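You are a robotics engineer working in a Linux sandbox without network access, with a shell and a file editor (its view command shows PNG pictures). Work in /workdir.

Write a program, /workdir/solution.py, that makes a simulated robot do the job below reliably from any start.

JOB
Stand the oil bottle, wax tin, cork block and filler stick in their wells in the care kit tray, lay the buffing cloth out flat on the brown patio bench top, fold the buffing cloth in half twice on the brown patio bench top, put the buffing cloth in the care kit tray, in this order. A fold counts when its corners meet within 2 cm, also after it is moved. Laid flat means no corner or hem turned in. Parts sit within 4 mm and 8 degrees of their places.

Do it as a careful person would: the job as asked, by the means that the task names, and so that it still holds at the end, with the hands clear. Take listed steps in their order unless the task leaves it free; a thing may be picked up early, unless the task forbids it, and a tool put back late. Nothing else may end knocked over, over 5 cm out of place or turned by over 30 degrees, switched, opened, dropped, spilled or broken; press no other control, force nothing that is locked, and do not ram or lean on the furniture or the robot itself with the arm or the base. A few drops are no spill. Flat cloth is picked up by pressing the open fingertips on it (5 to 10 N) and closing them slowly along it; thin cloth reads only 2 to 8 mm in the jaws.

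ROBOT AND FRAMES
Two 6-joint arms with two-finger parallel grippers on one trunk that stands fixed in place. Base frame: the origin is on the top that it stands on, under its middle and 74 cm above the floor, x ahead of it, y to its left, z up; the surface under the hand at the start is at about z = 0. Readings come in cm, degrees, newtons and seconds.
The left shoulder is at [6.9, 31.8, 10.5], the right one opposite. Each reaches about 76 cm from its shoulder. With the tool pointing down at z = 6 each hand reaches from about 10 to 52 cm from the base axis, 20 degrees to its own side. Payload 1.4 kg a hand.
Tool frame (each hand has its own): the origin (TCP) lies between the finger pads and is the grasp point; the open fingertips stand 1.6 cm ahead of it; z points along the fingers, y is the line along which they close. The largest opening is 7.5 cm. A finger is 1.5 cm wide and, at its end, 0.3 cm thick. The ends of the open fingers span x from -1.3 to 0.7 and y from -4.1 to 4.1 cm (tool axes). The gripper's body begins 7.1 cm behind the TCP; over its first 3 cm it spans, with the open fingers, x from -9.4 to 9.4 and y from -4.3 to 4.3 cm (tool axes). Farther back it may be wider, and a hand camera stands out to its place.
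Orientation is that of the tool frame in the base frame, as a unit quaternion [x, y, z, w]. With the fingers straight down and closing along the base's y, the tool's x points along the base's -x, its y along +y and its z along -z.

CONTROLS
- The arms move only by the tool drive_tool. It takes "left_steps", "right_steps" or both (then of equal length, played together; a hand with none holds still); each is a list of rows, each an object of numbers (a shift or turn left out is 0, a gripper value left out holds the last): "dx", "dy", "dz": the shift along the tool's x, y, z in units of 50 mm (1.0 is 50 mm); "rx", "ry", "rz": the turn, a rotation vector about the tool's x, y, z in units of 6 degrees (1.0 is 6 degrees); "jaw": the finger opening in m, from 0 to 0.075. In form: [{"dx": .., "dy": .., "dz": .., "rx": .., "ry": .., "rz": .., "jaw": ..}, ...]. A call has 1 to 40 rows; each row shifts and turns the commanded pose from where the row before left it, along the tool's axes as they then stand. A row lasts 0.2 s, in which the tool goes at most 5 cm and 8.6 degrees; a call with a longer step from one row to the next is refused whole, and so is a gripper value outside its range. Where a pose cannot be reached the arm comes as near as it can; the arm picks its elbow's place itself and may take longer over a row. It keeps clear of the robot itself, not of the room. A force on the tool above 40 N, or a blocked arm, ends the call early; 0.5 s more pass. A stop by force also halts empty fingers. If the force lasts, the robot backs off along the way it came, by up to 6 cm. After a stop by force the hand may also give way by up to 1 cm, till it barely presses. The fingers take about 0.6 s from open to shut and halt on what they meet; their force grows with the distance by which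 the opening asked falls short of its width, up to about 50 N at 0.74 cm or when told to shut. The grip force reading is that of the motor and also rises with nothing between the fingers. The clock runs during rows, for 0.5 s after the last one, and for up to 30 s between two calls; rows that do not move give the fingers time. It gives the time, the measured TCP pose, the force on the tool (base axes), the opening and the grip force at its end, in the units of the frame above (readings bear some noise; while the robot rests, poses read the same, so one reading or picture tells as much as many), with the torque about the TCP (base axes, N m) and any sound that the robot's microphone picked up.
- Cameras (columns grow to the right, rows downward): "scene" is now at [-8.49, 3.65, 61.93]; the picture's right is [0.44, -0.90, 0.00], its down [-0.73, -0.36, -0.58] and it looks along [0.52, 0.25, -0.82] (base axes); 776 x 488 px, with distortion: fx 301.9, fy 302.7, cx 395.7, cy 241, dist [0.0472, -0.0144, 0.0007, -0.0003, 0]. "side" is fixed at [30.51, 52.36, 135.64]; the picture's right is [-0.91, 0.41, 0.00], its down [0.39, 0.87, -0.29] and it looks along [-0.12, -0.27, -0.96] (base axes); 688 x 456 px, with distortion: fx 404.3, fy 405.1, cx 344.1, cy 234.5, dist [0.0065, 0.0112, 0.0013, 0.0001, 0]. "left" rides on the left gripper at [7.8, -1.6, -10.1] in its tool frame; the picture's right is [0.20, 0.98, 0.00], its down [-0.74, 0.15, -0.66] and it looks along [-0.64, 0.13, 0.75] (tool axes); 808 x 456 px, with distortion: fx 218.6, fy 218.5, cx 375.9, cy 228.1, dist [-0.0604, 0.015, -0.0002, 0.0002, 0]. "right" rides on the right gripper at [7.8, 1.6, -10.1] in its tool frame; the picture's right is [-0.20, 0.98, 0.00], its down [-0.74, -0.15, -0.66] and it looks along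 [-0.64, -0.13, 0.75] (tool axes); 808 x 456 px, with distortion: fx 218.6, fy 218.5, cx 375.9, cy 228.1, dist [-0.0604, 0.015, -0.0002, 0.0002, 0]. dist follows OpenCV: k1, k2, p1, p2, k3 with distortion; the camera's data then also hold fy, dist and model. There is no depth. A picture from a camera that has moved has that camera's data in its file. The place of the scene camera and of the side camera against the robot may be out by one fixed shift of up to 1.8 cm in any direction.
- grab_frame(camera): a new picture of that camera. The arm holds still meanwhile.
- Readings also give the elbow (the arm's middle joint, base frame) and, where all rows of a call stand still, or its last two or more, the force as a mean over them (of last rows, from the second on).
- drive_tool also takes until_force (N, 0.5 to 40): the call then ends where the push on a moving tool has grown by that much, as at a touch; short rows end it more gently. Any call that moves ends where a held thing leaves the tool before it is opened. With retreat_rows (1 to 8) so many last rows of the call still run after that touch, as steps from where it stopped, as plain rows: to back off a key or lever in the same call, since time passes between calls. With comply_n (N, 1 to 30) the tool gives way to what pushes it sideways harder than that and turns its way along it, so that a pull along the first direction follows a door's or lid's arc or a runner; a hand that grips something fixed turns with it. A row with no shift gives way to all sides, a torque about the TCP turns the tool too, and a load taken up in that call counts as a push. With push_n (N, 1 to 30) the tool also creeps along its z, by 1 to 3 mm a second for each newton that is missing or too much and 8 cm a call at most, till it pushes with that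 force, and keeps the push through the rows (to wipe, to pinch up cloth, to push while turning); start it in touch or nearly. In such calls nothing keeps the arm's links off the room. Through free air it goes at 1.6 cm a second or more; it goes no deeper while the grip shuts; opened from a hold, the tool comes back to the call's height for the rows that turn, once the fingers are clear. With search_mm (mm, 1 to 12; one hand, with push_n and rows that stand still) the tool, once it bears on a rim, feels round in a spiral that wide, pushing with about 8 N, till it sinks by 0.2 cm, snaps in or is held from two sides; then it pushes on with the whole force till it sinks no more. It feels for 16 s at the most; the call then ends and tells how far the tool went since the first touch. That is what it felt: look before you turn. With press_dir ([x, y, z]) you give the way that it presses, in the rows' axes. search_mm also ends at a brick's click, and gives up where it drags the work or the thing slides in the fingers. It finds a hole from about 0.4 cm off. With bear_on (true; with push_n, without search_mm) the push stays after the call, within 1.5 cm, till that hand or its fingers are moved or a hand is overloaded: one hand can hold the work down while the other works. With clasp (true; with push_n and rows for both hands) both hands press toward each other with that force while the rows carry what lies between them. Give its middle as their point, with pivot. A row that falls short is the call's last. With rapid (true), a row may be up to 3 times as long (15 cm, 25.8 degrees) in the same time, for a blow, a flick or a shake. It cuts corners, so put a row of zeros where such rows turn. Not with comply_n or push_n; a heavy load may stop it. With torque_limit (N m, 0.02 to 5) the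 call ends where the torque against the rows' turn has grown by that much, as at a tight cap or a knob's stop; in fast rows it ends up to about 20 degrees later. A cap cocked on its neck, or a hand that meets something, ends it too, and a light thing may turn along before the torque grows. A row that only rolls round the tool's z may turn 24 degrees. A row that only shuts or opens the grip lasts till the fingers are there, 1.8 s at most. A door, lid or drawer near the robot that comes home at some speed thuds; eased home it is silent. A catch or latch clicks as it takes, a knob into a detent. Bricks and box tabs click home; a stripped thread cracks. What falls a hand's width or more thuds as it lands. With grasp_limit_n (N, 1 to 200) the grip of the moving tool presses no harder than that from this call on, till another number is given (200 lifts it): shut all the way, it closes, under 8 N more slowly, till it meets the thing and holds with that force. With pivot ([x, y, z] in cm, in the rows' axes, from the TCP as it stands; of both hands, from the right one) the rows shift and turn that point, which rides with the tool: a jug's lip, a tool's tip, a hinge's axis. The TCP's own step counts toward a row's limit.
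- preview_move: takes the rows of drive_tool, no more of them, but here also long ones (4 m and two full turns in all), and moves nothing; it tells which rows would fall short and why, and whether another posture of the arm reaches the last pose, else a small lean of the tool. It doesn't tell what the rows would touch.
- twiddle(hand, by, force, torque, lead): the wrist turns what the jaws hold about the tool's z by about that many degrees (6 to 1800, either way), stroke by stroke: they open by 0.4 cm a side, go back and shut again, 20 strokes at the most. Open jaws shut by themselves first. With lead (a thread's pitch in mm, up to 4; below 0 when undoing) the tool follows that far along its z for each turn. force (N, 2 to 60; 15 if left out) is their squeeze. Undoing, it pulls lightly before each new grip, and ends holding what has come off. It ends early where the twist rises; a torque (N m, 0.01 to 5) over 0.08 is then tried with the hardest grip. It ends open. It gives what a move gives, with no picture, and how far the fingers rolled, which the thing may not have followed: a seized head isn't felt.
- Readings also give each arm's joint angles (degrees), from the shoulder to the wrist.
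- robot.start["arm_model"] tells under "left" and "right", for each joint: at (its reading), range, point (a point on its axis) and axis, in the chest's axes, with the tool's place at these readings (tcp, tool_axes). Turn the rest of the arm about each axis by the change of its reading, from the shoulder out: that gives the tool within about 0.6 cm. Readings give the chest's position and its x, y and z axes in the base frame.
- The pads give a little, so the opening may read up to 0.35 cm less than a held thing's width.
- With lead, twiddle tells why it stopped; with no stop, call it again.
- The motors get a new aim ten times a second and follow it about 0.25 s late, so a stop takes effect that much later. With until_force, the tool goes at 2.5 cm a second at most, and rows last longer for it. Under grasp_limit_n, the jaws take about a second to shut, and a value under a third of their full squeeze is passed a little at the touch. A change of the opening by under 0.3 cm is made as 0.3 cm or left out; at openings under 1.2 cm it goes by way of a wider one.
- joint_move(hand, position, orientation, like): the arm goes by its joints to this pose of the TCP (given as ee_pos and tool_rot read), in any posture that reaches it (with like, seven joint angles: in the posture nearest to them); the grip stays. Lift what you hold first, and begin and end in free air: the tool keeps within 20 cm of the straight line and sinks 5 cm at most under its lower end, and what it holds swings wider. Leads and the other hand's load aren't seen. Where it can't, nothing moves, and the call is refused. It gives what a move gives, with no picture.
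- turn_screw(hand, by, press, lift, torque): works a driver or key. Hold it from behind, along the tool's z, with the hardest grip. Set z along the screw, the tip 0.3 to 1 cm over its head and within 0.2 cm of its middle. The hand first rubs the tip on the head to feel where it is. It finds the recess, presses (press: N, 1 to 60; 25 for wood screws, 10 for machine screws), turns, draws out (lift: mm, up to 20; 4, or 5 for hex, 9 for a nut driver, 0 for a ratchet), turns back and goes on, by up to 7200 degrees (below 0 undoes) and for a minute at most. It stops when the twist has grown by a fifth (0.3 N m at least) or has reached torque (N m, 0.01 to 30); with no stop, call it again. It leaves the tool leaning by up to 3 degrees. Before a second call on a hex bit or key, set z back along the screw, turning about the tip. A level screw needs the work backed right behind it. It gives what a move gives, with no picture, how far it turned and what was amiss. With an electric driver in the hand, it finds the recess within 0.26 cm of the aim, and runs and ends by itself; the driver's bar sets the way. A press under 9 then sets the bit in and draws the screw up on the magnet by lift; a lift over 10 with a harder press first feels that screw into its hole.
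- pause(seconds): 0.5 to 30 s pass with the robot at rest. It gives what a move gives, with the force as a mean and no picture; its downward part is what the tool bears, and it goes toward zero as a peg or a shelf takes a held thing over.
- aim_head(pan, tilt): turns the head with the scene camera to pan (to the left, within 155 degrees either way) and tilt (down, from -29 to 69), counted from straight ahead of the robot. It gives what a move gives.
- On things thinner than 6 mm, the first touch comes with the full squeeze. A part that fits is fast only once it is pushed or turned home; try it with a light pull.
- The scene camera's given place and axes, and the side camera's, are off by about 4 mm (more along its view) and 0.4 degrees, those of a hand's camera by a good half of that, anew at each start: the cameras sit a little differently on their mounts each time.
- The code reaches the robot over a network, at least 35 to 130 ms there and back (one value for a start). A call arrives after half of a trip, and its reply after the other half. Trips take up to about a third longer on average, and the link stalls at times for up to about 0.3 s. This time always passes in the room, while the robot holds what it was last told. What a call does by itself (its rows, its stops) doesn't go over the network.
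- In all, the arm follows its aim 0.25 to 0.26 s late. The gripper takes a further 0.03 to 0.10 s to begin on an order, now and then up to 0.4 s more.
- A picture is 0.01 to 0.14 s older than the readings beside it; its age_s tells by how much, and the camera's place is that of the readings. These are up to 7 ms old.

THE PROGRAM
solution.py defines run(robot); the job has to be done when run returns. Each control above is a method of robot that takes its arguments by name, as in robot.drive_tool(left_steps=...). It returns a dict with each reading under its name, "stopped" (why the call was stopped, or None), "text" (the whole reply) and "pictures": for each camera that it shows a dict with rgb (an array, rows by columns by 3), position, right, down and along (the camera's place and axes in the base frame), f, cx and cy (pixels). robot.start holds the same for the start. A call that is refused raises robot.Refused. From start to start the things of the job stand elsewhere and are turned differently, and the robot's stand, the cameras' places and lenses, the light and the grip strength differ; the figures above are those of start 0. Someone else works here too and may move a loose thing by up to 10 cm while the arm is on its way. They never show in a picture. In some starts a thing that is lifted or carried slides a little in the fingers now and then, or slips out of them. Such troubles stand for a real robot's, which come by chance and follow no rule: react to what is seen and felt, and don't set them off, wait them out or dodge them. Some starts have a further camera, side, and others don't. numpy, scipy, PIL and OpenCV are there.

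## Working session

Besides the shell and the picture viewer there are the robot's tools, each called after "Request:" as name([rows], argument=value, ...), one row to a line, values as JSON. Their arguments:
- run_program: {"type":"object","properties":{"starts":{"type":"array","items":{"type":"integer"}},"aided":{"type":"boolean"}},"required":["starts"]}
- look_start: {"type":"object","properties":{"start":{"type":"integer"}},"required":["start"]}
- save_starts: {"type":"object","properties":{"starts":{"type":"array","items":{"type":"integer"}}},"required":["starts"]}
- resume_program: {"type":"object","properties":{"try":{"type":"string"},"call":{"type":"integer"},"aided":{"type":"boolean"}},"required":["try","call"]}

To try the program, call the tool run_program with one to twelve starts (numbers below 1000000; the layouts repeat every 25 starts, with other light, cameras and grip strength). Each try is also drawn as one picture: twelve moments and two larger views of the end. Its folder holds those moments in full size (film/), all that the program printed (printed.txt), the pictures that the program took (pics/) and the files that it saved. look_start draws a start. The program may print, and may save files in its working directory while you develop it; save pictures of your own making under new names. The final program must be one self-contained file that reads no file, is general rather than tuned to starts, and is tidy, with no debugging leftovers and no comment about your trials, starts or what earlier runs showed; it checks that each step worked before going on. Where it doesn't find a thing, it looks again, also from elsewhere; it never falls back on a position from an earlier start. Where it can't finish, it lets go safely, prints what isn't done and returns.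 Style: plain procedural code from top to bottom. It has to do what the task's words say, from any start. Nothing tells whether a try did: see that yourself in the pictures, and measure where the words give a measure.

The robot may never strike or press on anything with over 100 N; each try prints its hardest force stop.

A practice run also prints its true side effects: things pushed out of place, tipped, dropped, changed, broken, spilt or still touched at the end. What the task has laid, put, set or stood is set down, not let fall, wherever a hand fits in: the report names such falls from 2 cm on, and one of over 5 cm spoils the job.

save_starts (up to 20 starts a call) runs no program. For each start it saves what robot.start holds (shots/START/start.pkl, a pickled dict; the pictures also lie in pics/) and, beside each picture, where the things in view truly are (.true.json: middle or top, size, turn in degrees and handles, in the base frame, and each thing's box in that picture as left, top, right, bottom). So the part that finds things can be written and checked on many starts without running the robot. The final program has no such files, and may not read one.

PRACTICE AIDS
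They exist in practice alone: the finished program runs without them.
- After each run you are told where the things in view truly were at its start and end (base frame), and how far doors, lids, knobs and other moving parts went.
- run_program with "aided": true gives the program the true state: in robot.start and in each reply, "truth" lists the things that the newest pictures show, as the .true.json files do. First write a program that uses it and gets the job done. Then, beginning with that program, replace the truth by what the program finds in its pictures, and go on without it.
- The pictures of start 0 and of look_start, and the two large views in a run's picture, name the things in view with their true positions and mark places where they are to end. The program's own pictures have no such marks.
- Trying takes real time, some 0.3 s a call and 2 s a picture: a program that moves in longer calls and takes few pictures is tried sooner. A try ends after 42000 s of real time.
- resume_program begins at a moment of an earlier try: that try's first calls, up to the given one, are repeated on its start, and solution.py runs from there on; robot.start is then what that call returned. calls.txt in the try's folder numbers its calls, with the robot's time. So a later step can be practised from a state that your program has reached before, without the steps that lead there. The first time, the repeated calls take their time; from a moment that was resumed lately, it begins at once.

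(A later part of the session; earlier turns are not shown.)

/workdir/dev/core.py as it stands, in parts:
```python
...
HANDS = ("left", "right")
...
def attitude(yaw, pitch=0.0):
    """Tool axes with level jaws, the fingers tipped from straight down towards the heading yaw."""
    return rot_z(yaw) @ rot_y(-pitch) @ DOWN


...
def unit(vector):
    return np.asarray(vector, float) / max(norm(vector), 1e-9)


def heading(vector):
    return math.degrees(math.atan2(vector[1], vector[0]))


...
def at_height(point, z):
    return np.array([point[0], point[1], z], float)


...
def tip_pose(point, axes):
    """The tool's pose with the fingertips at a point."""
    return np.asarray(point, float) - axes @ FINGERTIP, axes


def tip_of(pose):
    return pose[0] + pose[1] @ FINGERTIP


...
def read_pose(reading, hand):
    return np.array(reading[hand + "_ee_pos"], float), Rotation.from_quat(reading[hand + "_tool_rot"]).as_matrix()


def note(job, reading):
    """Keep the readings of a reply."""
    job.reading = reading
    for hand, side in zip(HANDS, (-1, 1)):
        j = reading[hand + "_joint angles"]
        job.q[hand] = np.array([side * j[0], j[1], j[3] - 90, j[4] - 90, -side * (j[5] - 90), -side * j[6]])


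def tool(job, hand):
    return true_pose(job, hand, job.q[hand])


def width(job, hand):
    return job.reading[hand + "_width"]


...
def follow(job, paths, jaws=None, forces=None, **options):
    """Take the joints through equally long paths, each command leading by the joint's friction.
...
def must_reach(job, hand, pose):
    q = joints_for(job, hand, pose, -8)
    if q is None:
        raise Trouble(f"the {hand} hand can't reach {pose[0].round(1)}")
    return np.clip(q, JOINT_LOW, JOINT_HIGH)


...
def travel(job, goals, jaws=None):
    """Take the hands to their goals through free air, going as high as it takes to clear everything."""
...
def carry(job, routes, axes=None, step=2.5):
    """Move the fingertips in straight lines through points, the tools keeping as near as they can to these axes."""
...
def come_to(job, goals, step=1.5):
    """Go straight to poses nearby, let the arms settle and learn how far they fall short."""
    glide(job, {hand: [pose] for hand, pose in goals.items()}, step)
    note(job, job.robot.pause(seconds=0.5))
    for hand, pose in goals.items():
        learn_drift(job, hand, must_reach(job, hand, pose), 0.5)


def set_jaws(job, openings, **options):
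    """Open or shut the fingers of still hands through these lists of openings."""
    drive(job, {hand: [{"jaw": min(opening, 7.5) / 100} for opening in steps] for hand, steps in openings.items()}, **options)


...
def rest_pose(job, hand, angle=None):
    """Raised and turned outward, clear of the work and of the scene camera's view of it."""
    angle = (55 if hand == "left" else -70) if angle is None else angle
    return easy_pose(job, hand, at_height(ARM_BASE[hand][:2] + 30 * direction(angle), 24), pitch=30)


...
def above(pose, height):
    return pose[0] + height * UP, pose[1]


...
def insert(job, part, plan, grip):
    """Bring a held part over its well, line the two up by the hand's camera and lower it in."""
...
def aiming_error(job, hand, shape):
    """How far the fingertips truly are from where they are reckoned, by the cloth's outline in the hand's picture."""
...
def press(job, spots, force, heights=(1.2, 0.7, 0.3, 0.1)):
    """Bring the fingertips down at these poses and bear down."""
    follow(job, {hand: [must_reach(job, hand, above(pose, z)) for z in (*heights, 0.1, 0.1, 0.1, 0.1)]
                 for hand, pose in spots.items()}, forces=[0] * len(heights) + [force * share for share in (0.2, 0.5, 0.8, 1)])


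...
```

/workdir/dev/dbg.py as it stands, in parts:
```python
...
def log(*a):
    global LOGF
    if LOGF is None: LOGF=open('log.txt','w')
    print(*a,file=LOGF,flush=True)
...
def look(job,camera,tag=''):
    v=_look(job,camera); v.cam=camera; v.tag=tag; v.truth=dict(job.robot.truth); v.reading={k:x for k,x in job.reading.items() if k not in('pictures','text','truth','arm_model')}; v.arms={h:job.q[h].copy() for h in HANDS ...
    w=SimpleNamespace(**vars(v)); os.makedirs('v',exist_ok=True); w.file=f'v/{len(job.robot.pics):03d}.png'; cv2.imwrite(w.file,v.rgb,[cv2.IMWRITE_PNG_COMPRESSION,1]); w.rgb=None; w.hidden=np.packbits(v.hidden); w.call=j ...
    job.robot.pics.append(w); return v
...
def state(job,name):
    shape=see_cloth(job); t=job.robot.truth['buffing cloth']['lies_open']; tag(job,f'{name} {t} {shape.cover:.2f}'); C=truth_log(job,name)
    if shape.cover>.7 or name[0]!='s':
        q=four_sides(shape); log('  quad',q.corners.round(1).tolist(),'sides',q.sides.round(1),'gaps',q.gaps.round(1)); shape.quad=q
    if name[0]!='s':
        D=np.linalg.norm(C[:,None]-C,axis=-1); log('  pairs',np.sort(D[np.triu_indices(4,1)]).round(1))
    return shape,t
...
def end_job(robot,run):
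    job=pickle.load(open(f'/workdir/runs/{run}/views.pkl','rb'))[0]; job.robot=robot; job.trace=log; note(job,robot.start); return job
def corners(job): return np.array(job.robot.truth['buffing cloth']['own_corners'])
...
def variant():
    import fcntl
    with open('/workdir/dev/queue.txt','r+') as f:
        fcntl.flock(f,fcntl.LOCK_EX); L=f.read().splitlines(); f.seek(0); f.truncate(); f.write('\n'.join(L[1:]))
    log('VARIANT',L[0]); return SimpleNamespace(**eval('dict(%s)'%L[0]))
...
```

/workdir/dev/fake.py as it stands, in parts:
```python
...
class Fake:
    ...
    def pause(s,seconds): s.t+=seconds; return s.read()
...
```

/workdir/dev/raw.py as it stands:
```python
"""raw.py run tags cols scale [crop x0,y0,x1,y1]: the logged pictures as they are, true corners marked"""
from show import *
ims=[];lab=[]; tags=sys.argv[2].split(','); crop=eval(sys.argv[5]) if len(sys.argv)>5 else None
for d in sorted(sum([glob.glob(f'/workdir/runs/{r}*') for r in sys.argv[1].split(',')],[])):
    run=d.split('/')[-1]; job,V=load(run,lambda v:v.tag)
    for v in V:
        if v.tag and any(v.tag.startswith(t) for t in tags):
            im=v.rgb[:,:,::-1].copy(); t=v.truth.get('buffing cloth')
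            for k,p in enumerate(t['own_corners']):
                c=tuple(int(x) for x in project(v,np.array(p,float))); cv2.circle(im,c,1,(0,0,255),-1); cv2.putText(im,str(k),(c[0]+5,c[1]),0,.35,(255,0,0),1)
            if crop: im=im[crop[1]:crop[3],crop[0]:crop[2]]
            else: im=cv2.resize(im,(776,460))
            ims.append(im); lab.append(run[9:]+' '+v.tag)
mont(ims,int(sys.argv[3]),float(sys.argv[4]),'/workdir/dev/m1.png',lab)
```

```bash
cd /workdir; cat runs/05[23]*/log.txt | grep -v -e '  pairs' -e press -e s5| cut -c1-220; cd dev; python3 raw.py 052,053 hang,laid,f,r 5 .4
```

```text
VARIANT dl=.8,rot=0,hands=1,share=.6,force=16,way=-20
  quad [[51.0, -4.599999904632568], [17.399999618530273, -3.5], [16.700000762939453, -38.599998474121094], [51.0, -38.599998474121094]] sides [33.6 35.1 34.3 34. ] gaps [0.  1.3 0.6 1.3]
aim left [ 0.    0.28 -0.11] [-0.02  0.09  0.1 ] 60 0.4
aim right [ 1.06 -0.08  0.34] [ 0.14  0.03 -0.12] 62 0.5
  pinch left [35.  -5.9] yaw -92 tilt 4 off [-0.1  0.1 -0.2] w 0.23
  pinch right [ 32.8 -36.9] yaw 88 tilt 0 off [-0.4  0.1 -0.2] w 0.2
PAIRS tent [25.2 -1.5  0. ] [26.6 -0.9 -0.4] z [0.1 0.1 0.6 1. ] tips [34.9 -6.   6.6] [ 32.6 -36.8   7. ] w [0.23, 0.2] 
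  tent [14.5, 14.7, 14.5, 14.8]
PAIRS hang [0.5 0.3 0.3] [4.1 1.4 0.1] z [3.2 3.5 4.5 4.4] tips [50.2 -7.3 19.5] [ 49.9 -38.8  19. ] w [0.23, 0.2] 
PAIRS laid [1.2 0.2 0. ] [1.  0.  0.9] z [0.2 0.2 1.  0.1] tips [27.8 -7.4  5.1] [ 27.7 -38.6   5.5] w [0.23, 0.2] 
CLOTH f1  [[40.4, -40.6, 0.1], [41.3, -40.3, 0.2], [41.8, -5.6, 1.0], [40.9, -5.6, 0.1]] 0.5 t 544.9 calls 23
  quad [[42.5, -5.400000095367432], [25.0, -5.400000095367432], [25.0, -40.70000076293945], [42.099998474121094, -40.099998474121094]] sides [17.5 35.3 17.1 34.7] gaps [0.2 0.3 1.7 1. ]
PAIRS f1 [0.9 0.3 0.1] [0.9 0.  0.9] z [0.1 0.2 1.  0.1] tips [23.5 55.2 22.6] [ 16.6 -58.9  22. ] w [4.03, 4.0] 
aim right [ 0.96  0.3  -0.27] [ 0.37 -0.1  -0.82] 54 0.4
  pinch right [ 34.4 -23.2] yaw 1 tilt 0 off [-0.1 -0.1 -0.2] w 0.43
PAIRS hang [15.8 20.   3.8] [15.9 21.3  4.3] [14.1 25.1 -0.1] z [0.2 4.  4.5 0.1] tips [23.4 55.1 22.5] [ 35.3 -13.1  18.8] w [4.03, 0.2] 
PAIRS laid [19.  11.2  0.1] [19.2 11.6  0.4] [12.5 25.4  0. ] z [0.1 0.2 0.5 0.1] tips [23.4 55.  22.4] [ 35.3 -33.    5.5] w [4.03, 0.2] 
CLOTH f2  [[26.2, -32.3, 0.1], [45.3, -20.9, 0.1], [45.6, -20.4, 0.3], [38.6, -6.9, 0.1]] 0.31 t 578.3 calls 42
  quad [[46.70000076293945, -16.700000762939453], [34.70000076293945, -4.699999809265137], [22.600000381469727, -28.0], [41.599998474121094, -37.5]] sides [16.9 26.3 21.2 21.4] gaps [3.8 3.4 2.6 0.5]
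PAIRS f2 [19.1 11.4  0. ] [19.4 11.9  0.2] [12.4 25.4  0. ] z [0.1 0.1 0.3 0.1] tips [23.4 55.  22.5] [ 16.4 -58.9  22.8] w [4.03, 4.0] 
aim right [0.82 0.61 0.28] [ 0.37 -0.17 -0.9 ] 35 0.6
  pinch right [ 31.5 -32.9] yaw -23 tilt 0 off [ 0.1  0.3 -0.1] w 0.52
PAIRS hang [6.9 9.4 1.5] [15.1 17.7  4.6] [11.   5.3  0. ] z [0.7 2.2 5.3 0.7] tips [23.3 54.9 22.4] [23.9 21.9 18.6] w [4.03, 0.26] 
PAIRS laid [6.1 9.2 0.5] [17.1  8.   0. ] [11.   5.3 -0.1] z [0.8 1.3 0.8 0.7] tips [23.3 54.9 22.4] [23.8  5.   5.1] w [4.03, 0.26] 
PAIRS f3 [6.1 9.3 0.4] [16.9  7.8  0.2] [11.   5.3 -0.1] z [0.8 1.2 1.  0.7] tips [23.3 54.8 22.4] [ 16.4 -58.8  22.7] w [4.03, 4.06] 
VARIANT dl=1.3,rot=30,hands=2,force=16,way=-20
  quad [[51.0, -4.599999904632568], [17.399999618530273, -3.5], [16.700000762939453, -38.599998474121094], [51.0, -38.599998474121094]] sides [33.6 35.1 34.3 34. ] gaps [0.  1.3 0.6 1.3]
aim left [ 0.09  0.3  -0.07] [-0.    0.06  0.17] 49 0.5
aim right [ 1.09 -0.03  0.32] [0.14 0.04 0.13] 60 0.7
  pinch left [35.3 -5.9] yaw -93 tilt 4 off [-0.2  0.1 -0.2] w 0.35
  pinch right [ 32.9 -37. ] yaw 87 tilt 0 off [-0.3  0.3 -0.3] w 0.41
PAIRS tent [24.6 -0.9  0. ] [25.8 -0.4 -0.6] z [0.1 0.1 0.4 1. ] tips [35.  -5.7  6.2] [ 32.6 -36.6   7.1] w [0.29, 0.2] 
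  tent [14.4, 14.1, 14.1, 14.7]
PAIRS hang [0.4 0.7 0.2] [2.  0.6 0.7] z [3.3 3.5 5.  4.3] tips [ 55.5 -18.1  19.7] [ 39.8 -45.3  19. ] w [0.29, 0.2] 
PAIRS laid [ 1.4  0.  -0.1] [0.4 0.7 1. ] z [0.2 0.1 1.1 0.1] tips [36.4 -7.2  5.1] [ 21.1 -34.5   5.5] w [0.29, 0.2] 
CLOTH f1  [[30.5, -42.5, 0.1], [31.9, -42.6, 0.1], [48.7, -11.7, 1.0], [48.4, -12.4, 0.1]] 0.51 t 550.3 calls 23
  quad [[49.5, -11.300000190734863], [33.900001525878906, -3.4000000953674316], [18.0, -35.20000076293945], [32.70000076293945, -43.0]] sides [17.5 35.5 16.6 35.9] gaps [0.2 0.2 0.4 1.4]
PAIRS f1 [ 1.4 -0.1  0. ] [0.3 0.7 0.9] z [0.1 0.1 1.  0.1] tips [23.6 55.1 22.3] [ 16.6 -58.7  22.2] w [4.0, 4.0] 
SHORT ['right hand out of reach, approached as far as the arm can: row 16 (row 16: the arm would meet the other arm; short by 0.8 cm and 1.0 degrees)'] [[25.0, -21.0, 6.0], [40.0, -28.0, 7.0]] [[73.0, 48.0, 0.0, 54.0, 52
FAILED ^^^^^^^^^^^^^^^^^^^^^^^^^^^^^^
  File "/workdir/dev/core.py", line 729, in travel
    travel(job, {hand: goals[hand]}, jaws and {hand: jaws[hand]})
    ~~~~~~^^^^^^^^^^^^^^^^^^^^^^^^^^^^^^^^^^^^^^^^^^^^^^^^^^^^^^^
  File "/workdir/dev/core.py", line 731, in travel
    follow(job, paths, jaws)
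    ~~~~~~^^^^^^^^^^^^^^^^^^
  File "/workdir/dev/core.py", line 651, in follow
    send(job, commands, jaws, **options)
    ~~~~^^^^^^^^^^^^^^^^^^^^^^^^^^^^^^^^
  File "/workdir/dev/core.py", line 619, in send
    drive(job, {hand: rows[hand][first:first + 40] for hand in rows}, **options)
    ~~~~~^^^^^^^^^^^^^^^^^^^^^^^^^^^^^^^^^^^^^^^^^^^^^^^^^^^^^^^^^^^^^^^^^^^^^^^
  File "/workdir/dev/core.py", line 600, in drive
    raise Trouble(problem)
core.Trouble: right hand out of reach, approached as far as the arm can: row 16 (row 16: the arm would meet the other arm; short by 0.8 cm and 1.0 degrees)
```

View /workdir/dev/m1.png

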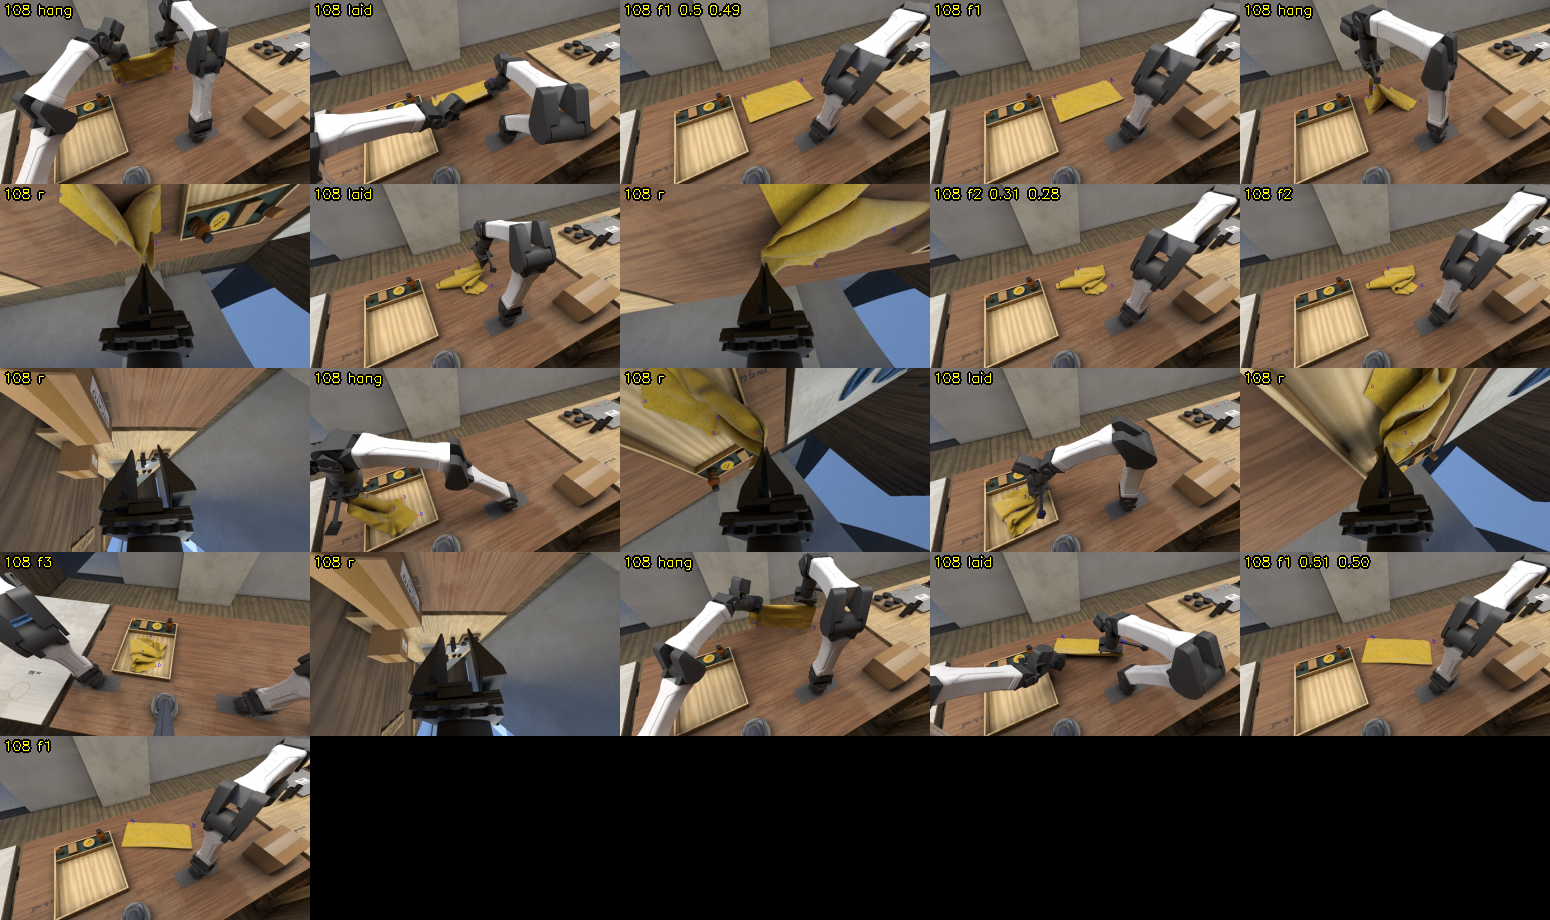

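```bash
cd /workdir; sed -n 266,276p runs/052*/calls.txt; cat >> dev/dbg.py <<'E'
def half108(robot,box,run='052_start108'):
    job=end_job(robot,run); box.append(job); job.hook=lambda n:None
    job.command={h:read_pose(robot.start,h) for h in HANDS}
    for k in range(2): travel(job,{h:above(rest_pose(job,h),1-k) for h in HANDS})
    return job,state(job,'f1')[0]
E
cat > solution.py <<'E'
import sys; sys.path.insert(0,'/workdir/dev')
from dbg import *
def grip(job,shape,point,yaw,force,opening,shift,n,pitch=0):
    h='right'; spot=tip_pose(at_height(point,0),attitude(yaw,pitch))
    travel(job,{h:above(spot,4)},{h:opening}); note(job,job.robot.pause(seconds=.5))
    spot=(spot[0]-aiming_error(job,h,shape),spot[1]); come_to(job,{h:above(spot,1.6)})
    press(job,{h:spot},force); look(job,h,'g0'); C0=corners(job)
    ops=[*np.linspace(opening,1.3,n)[1:],0,0]
    follow(job,{h:[must_reach(job,h,(spot[0]+at_height(shift*(opening-o)/2,.1),spot[1])) for o in ops]},{h:ops},[force]*len(ops),grasp_limit_n=200)
    set_jaws(job,{h:[0,0,0]}); w=width(job,h); look(job,h,'g1'); C1=corners(job)
    p=tip_of(tool(job,h)); carry(job,{h:[at_height(p,7)]},step=2); look(job,'scene','up'); look(job,h,'u'); C=corners(job)
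    log('RESULT w',w,width(job,h),'closing moved',(C1-C0)[:,1],'lift moved',(C-C0)[:,1])
@guarded
def run(robot,box):
    V=variant(); job,shape=half108(robot,box)
    fl,nl,nr,fr=shape.quad.corners; out=unit(fl+fr-nl-nr); yaw=heading(out)
    grip(job,shape,(fl+fr)/2-V.inset*out,yaw+V.yaw,V.force,V.op,-V.shift*out,V.n,V.pitch)
E
cat > dev/queue.txt <<'E'
yaw=0,force=16,op=4.4,inset=1.6,shift=0,n=8,pitch=0
E
```

```text
266 531.0 s grab_frame
267 534.5 s drive_tool
268 534.6 s grab_frame
269 536.2 s drive_tool
270 538.2 s drive_tool
271 544.9 s drive_tool
272 545.0 s grab_frame
273 545.2 s grab_frame
274 549.3 s drive_tool
275 550.4 s pause
276 550.5 s grab_frame
```

Request:
resume_program(try="052_start108", call=272, aided=true)

```text
start 108: the program ran to its end; ended at 560 s after 11 calls; force stops 0; side effects: ck cloth is still touched; picture: runs/054_start108/film.png
truly, at the start (base frame, cm): worktop oil bottle middle [42.6, 29.3, 5.2], turned 31.0 degrees; wax tin middle [42.1, -13.8, 1.9], turned 126.0 degrees; cork block middle [50.9, 5.6, 1.9], turned 99.0 degrees; filler stick middle [49.2, 17.9, 3.4], turned 178.0 degrees; buffing cloth middle [1.6, 58.6, 2.2], its own corners [[14.3, 62.4, 0.4], [2.4, 64.9, 0.1], [-9.1, 63.7, 0.1], [-3.6, 49.6, 0.1]], 21% lying open; brown patio bench top top [22.0, -20.0, 0.0], turned -90.0 degrees; care kit tray top [23.6, 12.0, 0.6], turned -90.0 degrees; care kit tray middle [27.5, 12.0, 1.8], turned 90.0 degrees
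truly, at the end (base frame, cm): worktop oil bottle middle [39.5, 3.4, 5.8], turned -77.0 degrees; wax tin middle [39.6, 9.8, 2.5], turned 128.0 degrees; cork block middle [39.6, 17.0, 2.5], turned -90.0 degrees; filler stick middle [39.7, 21.9, 4.0], turned -169.0 degrees; buffing cloth middle [33.0, -22.9, 0.3], its own corners [[40.7, -40.1, 0.2], [41.6, -39.9, 0.2], [42.2, -6.1, 1.0], [41.2, -6.0, 0.1]], 49% lying open; brown patio bench top top [22.0, -20.0, 0.0], turned -90.0 degrees; care kit tray top [23.5, 12.0, 0.6], turned -90.0 degrees; care kit tray middle [27.5, 12.0, 1.8], turned 90.0 degrees
```

```bash
cd /workdir; cat runs/054*/log.txt | cut -c1-220; cd dev; python3 raw.py 054 g,u 2 1
```

```text
VARIANT yaw=0,force=16,op=4.4,inset=1.6,shift=0,n=8,pitch=0
CLOTH f1  [[40.4, -40.6, 0.1], [41.3, -40.3, 0.2], [41.8, -5.6, 1.0], [40.9, -5.6, 0.1]] 0.5 t 547.4 calls 3
  quad [[42.5, -5.400000095367432], [25.0, -5.400000095367432], [25.0, -40.70000076293945], [42.0, -40.099998474121094]] sides [17.5 35.3 17.  34.7] gaps [0.2 0.2 1.7 1.1]
  pairs [ 1.   1.3 34.7 34.7 35.  35. ]
aim right [ 0.6   0.25 -0.29] [ 0.26 -0.1  -0.95] 52 0.4
  press 16 (array([-0. , -0.3, -0.3]), [-0.9, -0.3, 17.9])
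STOPPED drive_tool stopped in row 2 (right hand): the held thing left the tool; the comma
FAILED ^^^^^^^^^^^^^^^^^^^^^^^^^^
  File "solution.py", line 9, in grip
    follow(job,{h:[must_reach(job,h,(spot[0]+at_height(shift*(opening-o)/2,.1),spot[1])) for o in ops]},{h:ops},[force]*len(ops),grasp_limit_n=200)
    ~~~~~~^^^^^^^^^^^^^^^^^^^^^^^^^^^^^^^^^^^^^^^^^^^^^^^^^^^^^^^^^^^^^^^^^^^^^^^^^^^^^^^^^^^^^^^^^^^^^^^^^^^^^^^^^^^^^^^^^^^^^^^^^^^^^^^^^^^^^^^^^
  File "/workdir/dev/core.py", line 651, in follow
    send(job, commands, jaws, **options)
    ~~~~^^^^^^^^^^^^^^^^^^^^^^^^^^^^^^^^
  File "/workdir/dev/core.py", line 619, in send
    drive(job, {hand: rows[hand][first:first + 40] for hand in rows}, **options)
    ~~~~~^^^^^^^^^^^^^^^^^^^^^^^^^^^^^^^^^^^^^^^^^^^^^^^^^^^^^^^^^^^^^^^^^^^^^^^
  File "/workdir/dev/core.py", line 600, in drive
    raise Trouble(problem)
core.Trouble: stopped in row 2 (right hand): the held thing left the tool; the commanded pose is now the measured one
```

View /workdir/dev/m1.png

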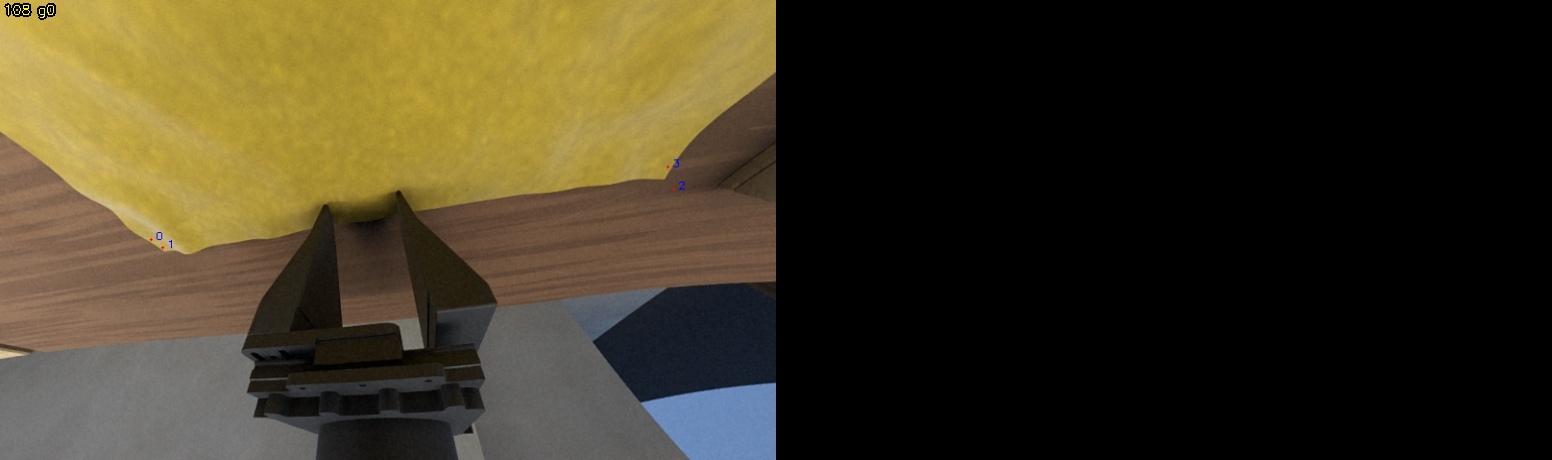

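```bash
cd /workdir; cat > solution.py <<'E'
import sys; sys.path.insert(0,'/workdir/dev')
from dbg import *
def grip(job,shape,point,yaw,force,opening,n,pitch=0):
    h='right'; spot=tip_pose(at_height(point,0),attitude(yaw,pitch))
    travel(job,{h:above(spot,4)},{h:opening}); note(job,job.robot.pause(seconds=.5))
    spot=(spot[0]-aiming_error(job,h,shape),spot[1]); come_to(job,{h:above(spot,1.6)})
    press(job,{h:spot},force); look(job,h,'g0'); C0=corners(job)
    for o in [*np.linspace(opening,1.3,n)[1:],0]:
        try: set_jaws(job,{h:[o]*(1 if o else 3)},grasp_limit_n=200)
        except Trouble: press(job,{h:spot},force,()); set_jaws(job,{h:[o]*(1 if o else 3)})
        look(job,h,'c'); log('   ',round(o,1),width(job,h),(corners(job)-C0)[:,1],job.reading[h+'_force'][2])
    w=width(job,h); look(job,h,'g1'); C1=corners(job)
    p=tip_of(tool(job,h)); carry(job,{h:[at_height(p,7)]},step=2); look(job,'scene','up'); look(job,h,'u'); C=corners(job)
    log('RESULT w',w,width(job,h),'closing moved',(C1-C0)[:,1],'lift moved',(C-C0)[:,1])
@guarded
def run(robot,box):
    V=variant(); job,shape=half108(robot,box)
    fl,nl,nr,fr=shape.quad.corners; out=unit(fl+fr-nl-nr); yaw=heading(out)
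    grip(job,shape,(fl+fr)/2-V.inset*out,yaw+V.yaw,V.force,V.op,V.n,V.pitch)
E
cat > dev/queue.txt <<'E'
yaw=0,force=16,op=4.4,inset=2.5,n=5,pitch=0
yaw=0,force=26,op=4.4,inset=2.5,n=5,pitch=0
yaw=0,force=16,op=7,inset=2.5,n=7,pitch=0
E
```

```text
(no output)
```

Request:
resume_program(try="052_start108", call=272, aided=true)

```text
start 108: the program ran to its end; ended at 576 s after 28 calls; force stops 0; side effects: ck cloth is still touched; picture: runs/055_start108/film.png
truly, at the start (base frame, cm): worktop oil bottle middle [42.6, 29.3, 5.2], turned 31.0 degrees; wax tin middle [42.1, -13.8, 1.9], turned 126.0 degrees; cork block middle [50.9, 5.6, 1.9], turned 99.0 degrees; filler stick middle [49.2, 17.9, 3.4], turned 178.0 degrees; buffing cloth middle [1.6, 58.6, 2.2], its own corners [[14.3, 62.4, 0.4], [2.4, 64.9, 0.1], [-9.1, 63.7, 0.1], [-3.6, 49.6, 0.1]], 21% lying open; brown patio bench top top [22.0, -20.0, 0.0], turned -90.0 degrees; care kit tray top [23.6, 12.0, 0.6], turned -90.0 degrees; care kit tray middle [27.5, 12.0, 1.8], turned 90.0 degrees
truly, at the end (base frame, cm): worktop oil bottle middle [39.5, 3.4, 5.8], turned -77.0 degrees; wax tin middle [39.6, 9.8, 2.5], turned 128.0 degrees; cork block middle [39.6, 17.0, 2.5], turned -90.0 degrees; filler stick middle [39.7, 21.9, 4.0], turned -169.0 degrees; buffing cloth middle [34.5, -22.8, 1.9], its own corners [[43.6, -36.2, 0.2], [44.5, -33.8, 0.1], [45.1, -10.3, 1.0], [44.2, -10.1, 0.1]], 41% lying open; brown patio bench top top [22.0, -20.0, 0.0], turned -90.0 degrees; care kit tray top [23.5, 12.0, 0.6], turned -90.0 degrees; care kit tray middle [27.5, 12.0, 1.8], turned 90.0 degrees
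```

Request:
resume_program(try="052_start108", call=272, aided=true)

```text
start 108: the program ran to its end; ended at 573 s after 28 calls; force stops 0; side effects: ck cloth is still touched; picture: runs/056_start108/film.png
truly, at the start (base frame, cm): worktop oil bottle middle [42.6, 29.3, 5.2], turned 31.0 degrees; wax tin middle [42.1, -13.8, 1.9], turned 126.0 degrees; cork block middle [50.9, 5.6, 1.9], turned 99.0 degrees; filler stick middle [49.2, 17.9, 3.4], turned 178.0 degrees; buffing cloth middle [1.6, 58.6, 2.2], its own corners [[14.3, 62.4, 0.4], [2.4, 64.9, 0.1], [-9.1, 63.7, 0.1], [-3.6, 49.6, 0.1]], 21% lying open; brown patio bench top top [22.0, -20.0, 0.0], turned -90.0 degrees; care kit tray top [23.6, 12.0, 0.6], turned -90.0 degrees; care kit tray middle [27.5, 12.0, 1.8], turned 90.0 degrees
truly, at the end (base frame, cm): worktop oil bottle middle [39.5, 3.4, 5.8], turned -77.0 degrees; wax tin middle [39.6, 9.8, 2.5], turned 128.0 degrees; cork block middle [39.6, 17.0, 2.5], turned -90.0 degrees; filler stick middle [39.7, 21.9, 4.0], turned -169.0 degrees; buffing cloth middle [34.1, -22.8, 1.9], its own corners [[43.0, -36.7, 0.2], [44.0, -34.1, 0.1], [44.7, -10.2, 0.7], [43.7, -9.7, 0.1]], 42% lying open; brown patio bench top top [22.0, -20.0, 0.0], turned -90.0 degrees; care kit tray top [23.5, 12.0, 0.6], turned -90.0 degrees; care kit tray middle [27.5, 12.0, 1.8], turned 90.0 degrees
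```

Request:
resume_program(try="052_start108", call=272, aided=true)

```text
start 108: the program ran to its end; ended at 571 s after 28 calls; force stops 0; side effects: ck cloth is still touched; picture: runs/057_start108/film.png
truly, at the start (base frame, cm): worktop oil bottle middle [42.6, 29.3, 5.2], turned 31.0 degrees; wax tin middle [42.1, -13.8, 1.9], turned 126.0 degrees; cork block middle [50.9, 5.6, 1.9], turned 99.0 degrees; filler stick middle [49.2, 17.9, 3.4], turned 178.0 degrees; buffing cloth middle [1.6, 58.6, 2.2], its own corners [[14.3, 62.4, 0.4], [2.4, 64.9, 0.1], [-9.1, 63.7, 0.1], [-3.6, 49.6, 0.1]], 21% lying open; brown patio bench top top [22.0, -20.0, 0.0], turned -90.0 degrees; care kit tray top [23.6, 12.0, 0.6], turned -90.0 degrees; care kit tray middle [27.5, 12.0, 1.8], turned 90.0 degrees
truly, at the end (base frame, cm): worktop oil bottle middle [39.5, 3.4, 5.8], turned -77.0 degrees; wax tin middle [39.6, 9.8, 2.5], turned 128.0 degrees; cork block middle [39.6, 17.0, 2.5], turned -90.0 degrees; filler stick middle [39.7, 21.9, 4.0], turned -169.0 degrees; buffing cloth middle [34.8, -23.1, 2.4], its own corners [[43.5, -36.0, 0.2], [44.2, -34.6, 0.2], [45.6, -13.4, 1.0], [44.8, -13.1, 0.1]], 38% lying open; brown patio bench top top [22.0, -20.0, 0.0], turned -90.0 degrees; care kit tray top [23.5, 12.0, 0.6], turned -90.0 degrees; care kit tray middle [27.5, 12.0, 1.8], turned 90.0 degrees
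```

```bash
cd /workdir; cat runs/05[567]*/log.txt | grep -v -e quad -e pairs -e CLOTH -e aim | cut -c1-220
```

```text
VARIANT yaw=0,force=16,op=4.4,inset=2.5,n=5,pitch=0
  press 16 (array([ 0.2, -0.1, -0.2]), [3.7, 0.8, 18.3])
    3.6 3.48 [ 0.5  0.5 -0.6 -0.5] 18.5
STOPPED drive_tool stopped in row 1 (right hand): the held thing left the tool; the comma
  press 16 (array([ 0.1, -0.1, -0.3]), [1.8, -0.8, 19.3])
    2.8 2.7 [ 0.9  0.9 -0.9 -0.8] 20.4
    2.1 1.97 [ 1.4  1.4 -1.3 -1.2] 20.2
STOPPED drive_tool stopped in row 1 (right hand): the held thing left the tool; the comma
  press 16 (array([ 0.1, -0.2, -0.2]), [0.8, -0.2, 18.5])
    1.3 1.16 [ 2.1  2.1 -1.8 -1.7] 19.8
    0 0.35 [ 2.   3.8 -1.8 -1.7] 19.7
RESULT w 0.35 0.29 closing moved [ 2.   3.8 -1.8 -1.7] lift moved [ 4.4  6.5 -4.7 -4.5]
VARIANT yaw=0,force=26,op=4.4,inset=2.5,n=5,pitch=0
  press 26 (array([-0. , -0.2, -0.5]), [1.0, -0.3, 25.5])
    3.6 3.48 [ 0.5  0.5 -0.6 -0.5] 26.0
STOPPED drive_tool stopped in row 1 (right hand): the held thing left the tool; the comma
  press 26 (array([-0.1, -0.3, -0.6]), [-0.3, -0.5, 28.6])
    2.8 2.73 [ 0.9  0.9 -1.  -0.9] 28.0
    2.1 1.91 [ 1.3  1.3 -1.4 -1.3] 29.1
STOPPED drive_tool stopped in row 1 (right hand): the held thing left the tool; the comma
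  press 26 (array([-0.2, -0.3, -0.7]), [0.4, 0.4, 28.9])
    1.3 1.22 [ 2.   2.  -1.9 -1.7] 29.1
    0 0.26 [ 1.9  3.7 -2.  -1.8] 29.8
RESULT w 0.26 0.23 closing moved [ 1.9  3.7 -2.  -1.8] lift moved [ 3.9  6.2 -4.6 -4.1]
VARIANT yaw=0,force=16,op=7,inset=2.5,n=7,pitch=0
  press 16 (array([ 0.2, -0.2, -0.2]), [0.3, -0.3, 16.0])
    6.0 5.89 [ 0.5  0.5 -0.5 -0.4] 17.7
    5.1 4.93 [ 1.2  1.2 -1.2 -1.1] 16.4
    4.2 3.97 [ 1.8  1.8 -1.8 -1.6] 16.5
    3.2 3.25 [ 2.2  2.3 -2.3 -2.1] 17.0
    2.2 2.32 [ 2.5  2.6 -2.7 -2.5] 17.2
    1.3 1.39 [ 2.9  3.2 -3.3 -3.1] 18.6
    0 0.38 [ 3.   3.3 -3.6 -3.4] 18.0
RESULT w 0.38 0.35 closing moved [ 3.   3.3 -3.6 -3.4] lift moved [ 4.6  5.7 -7.8 -7.5]
```

```bash
cd /workdir/dev; python3 raw.py 055,057 c,u 5 1 230,110,530,330
```

```text
(no output)
```

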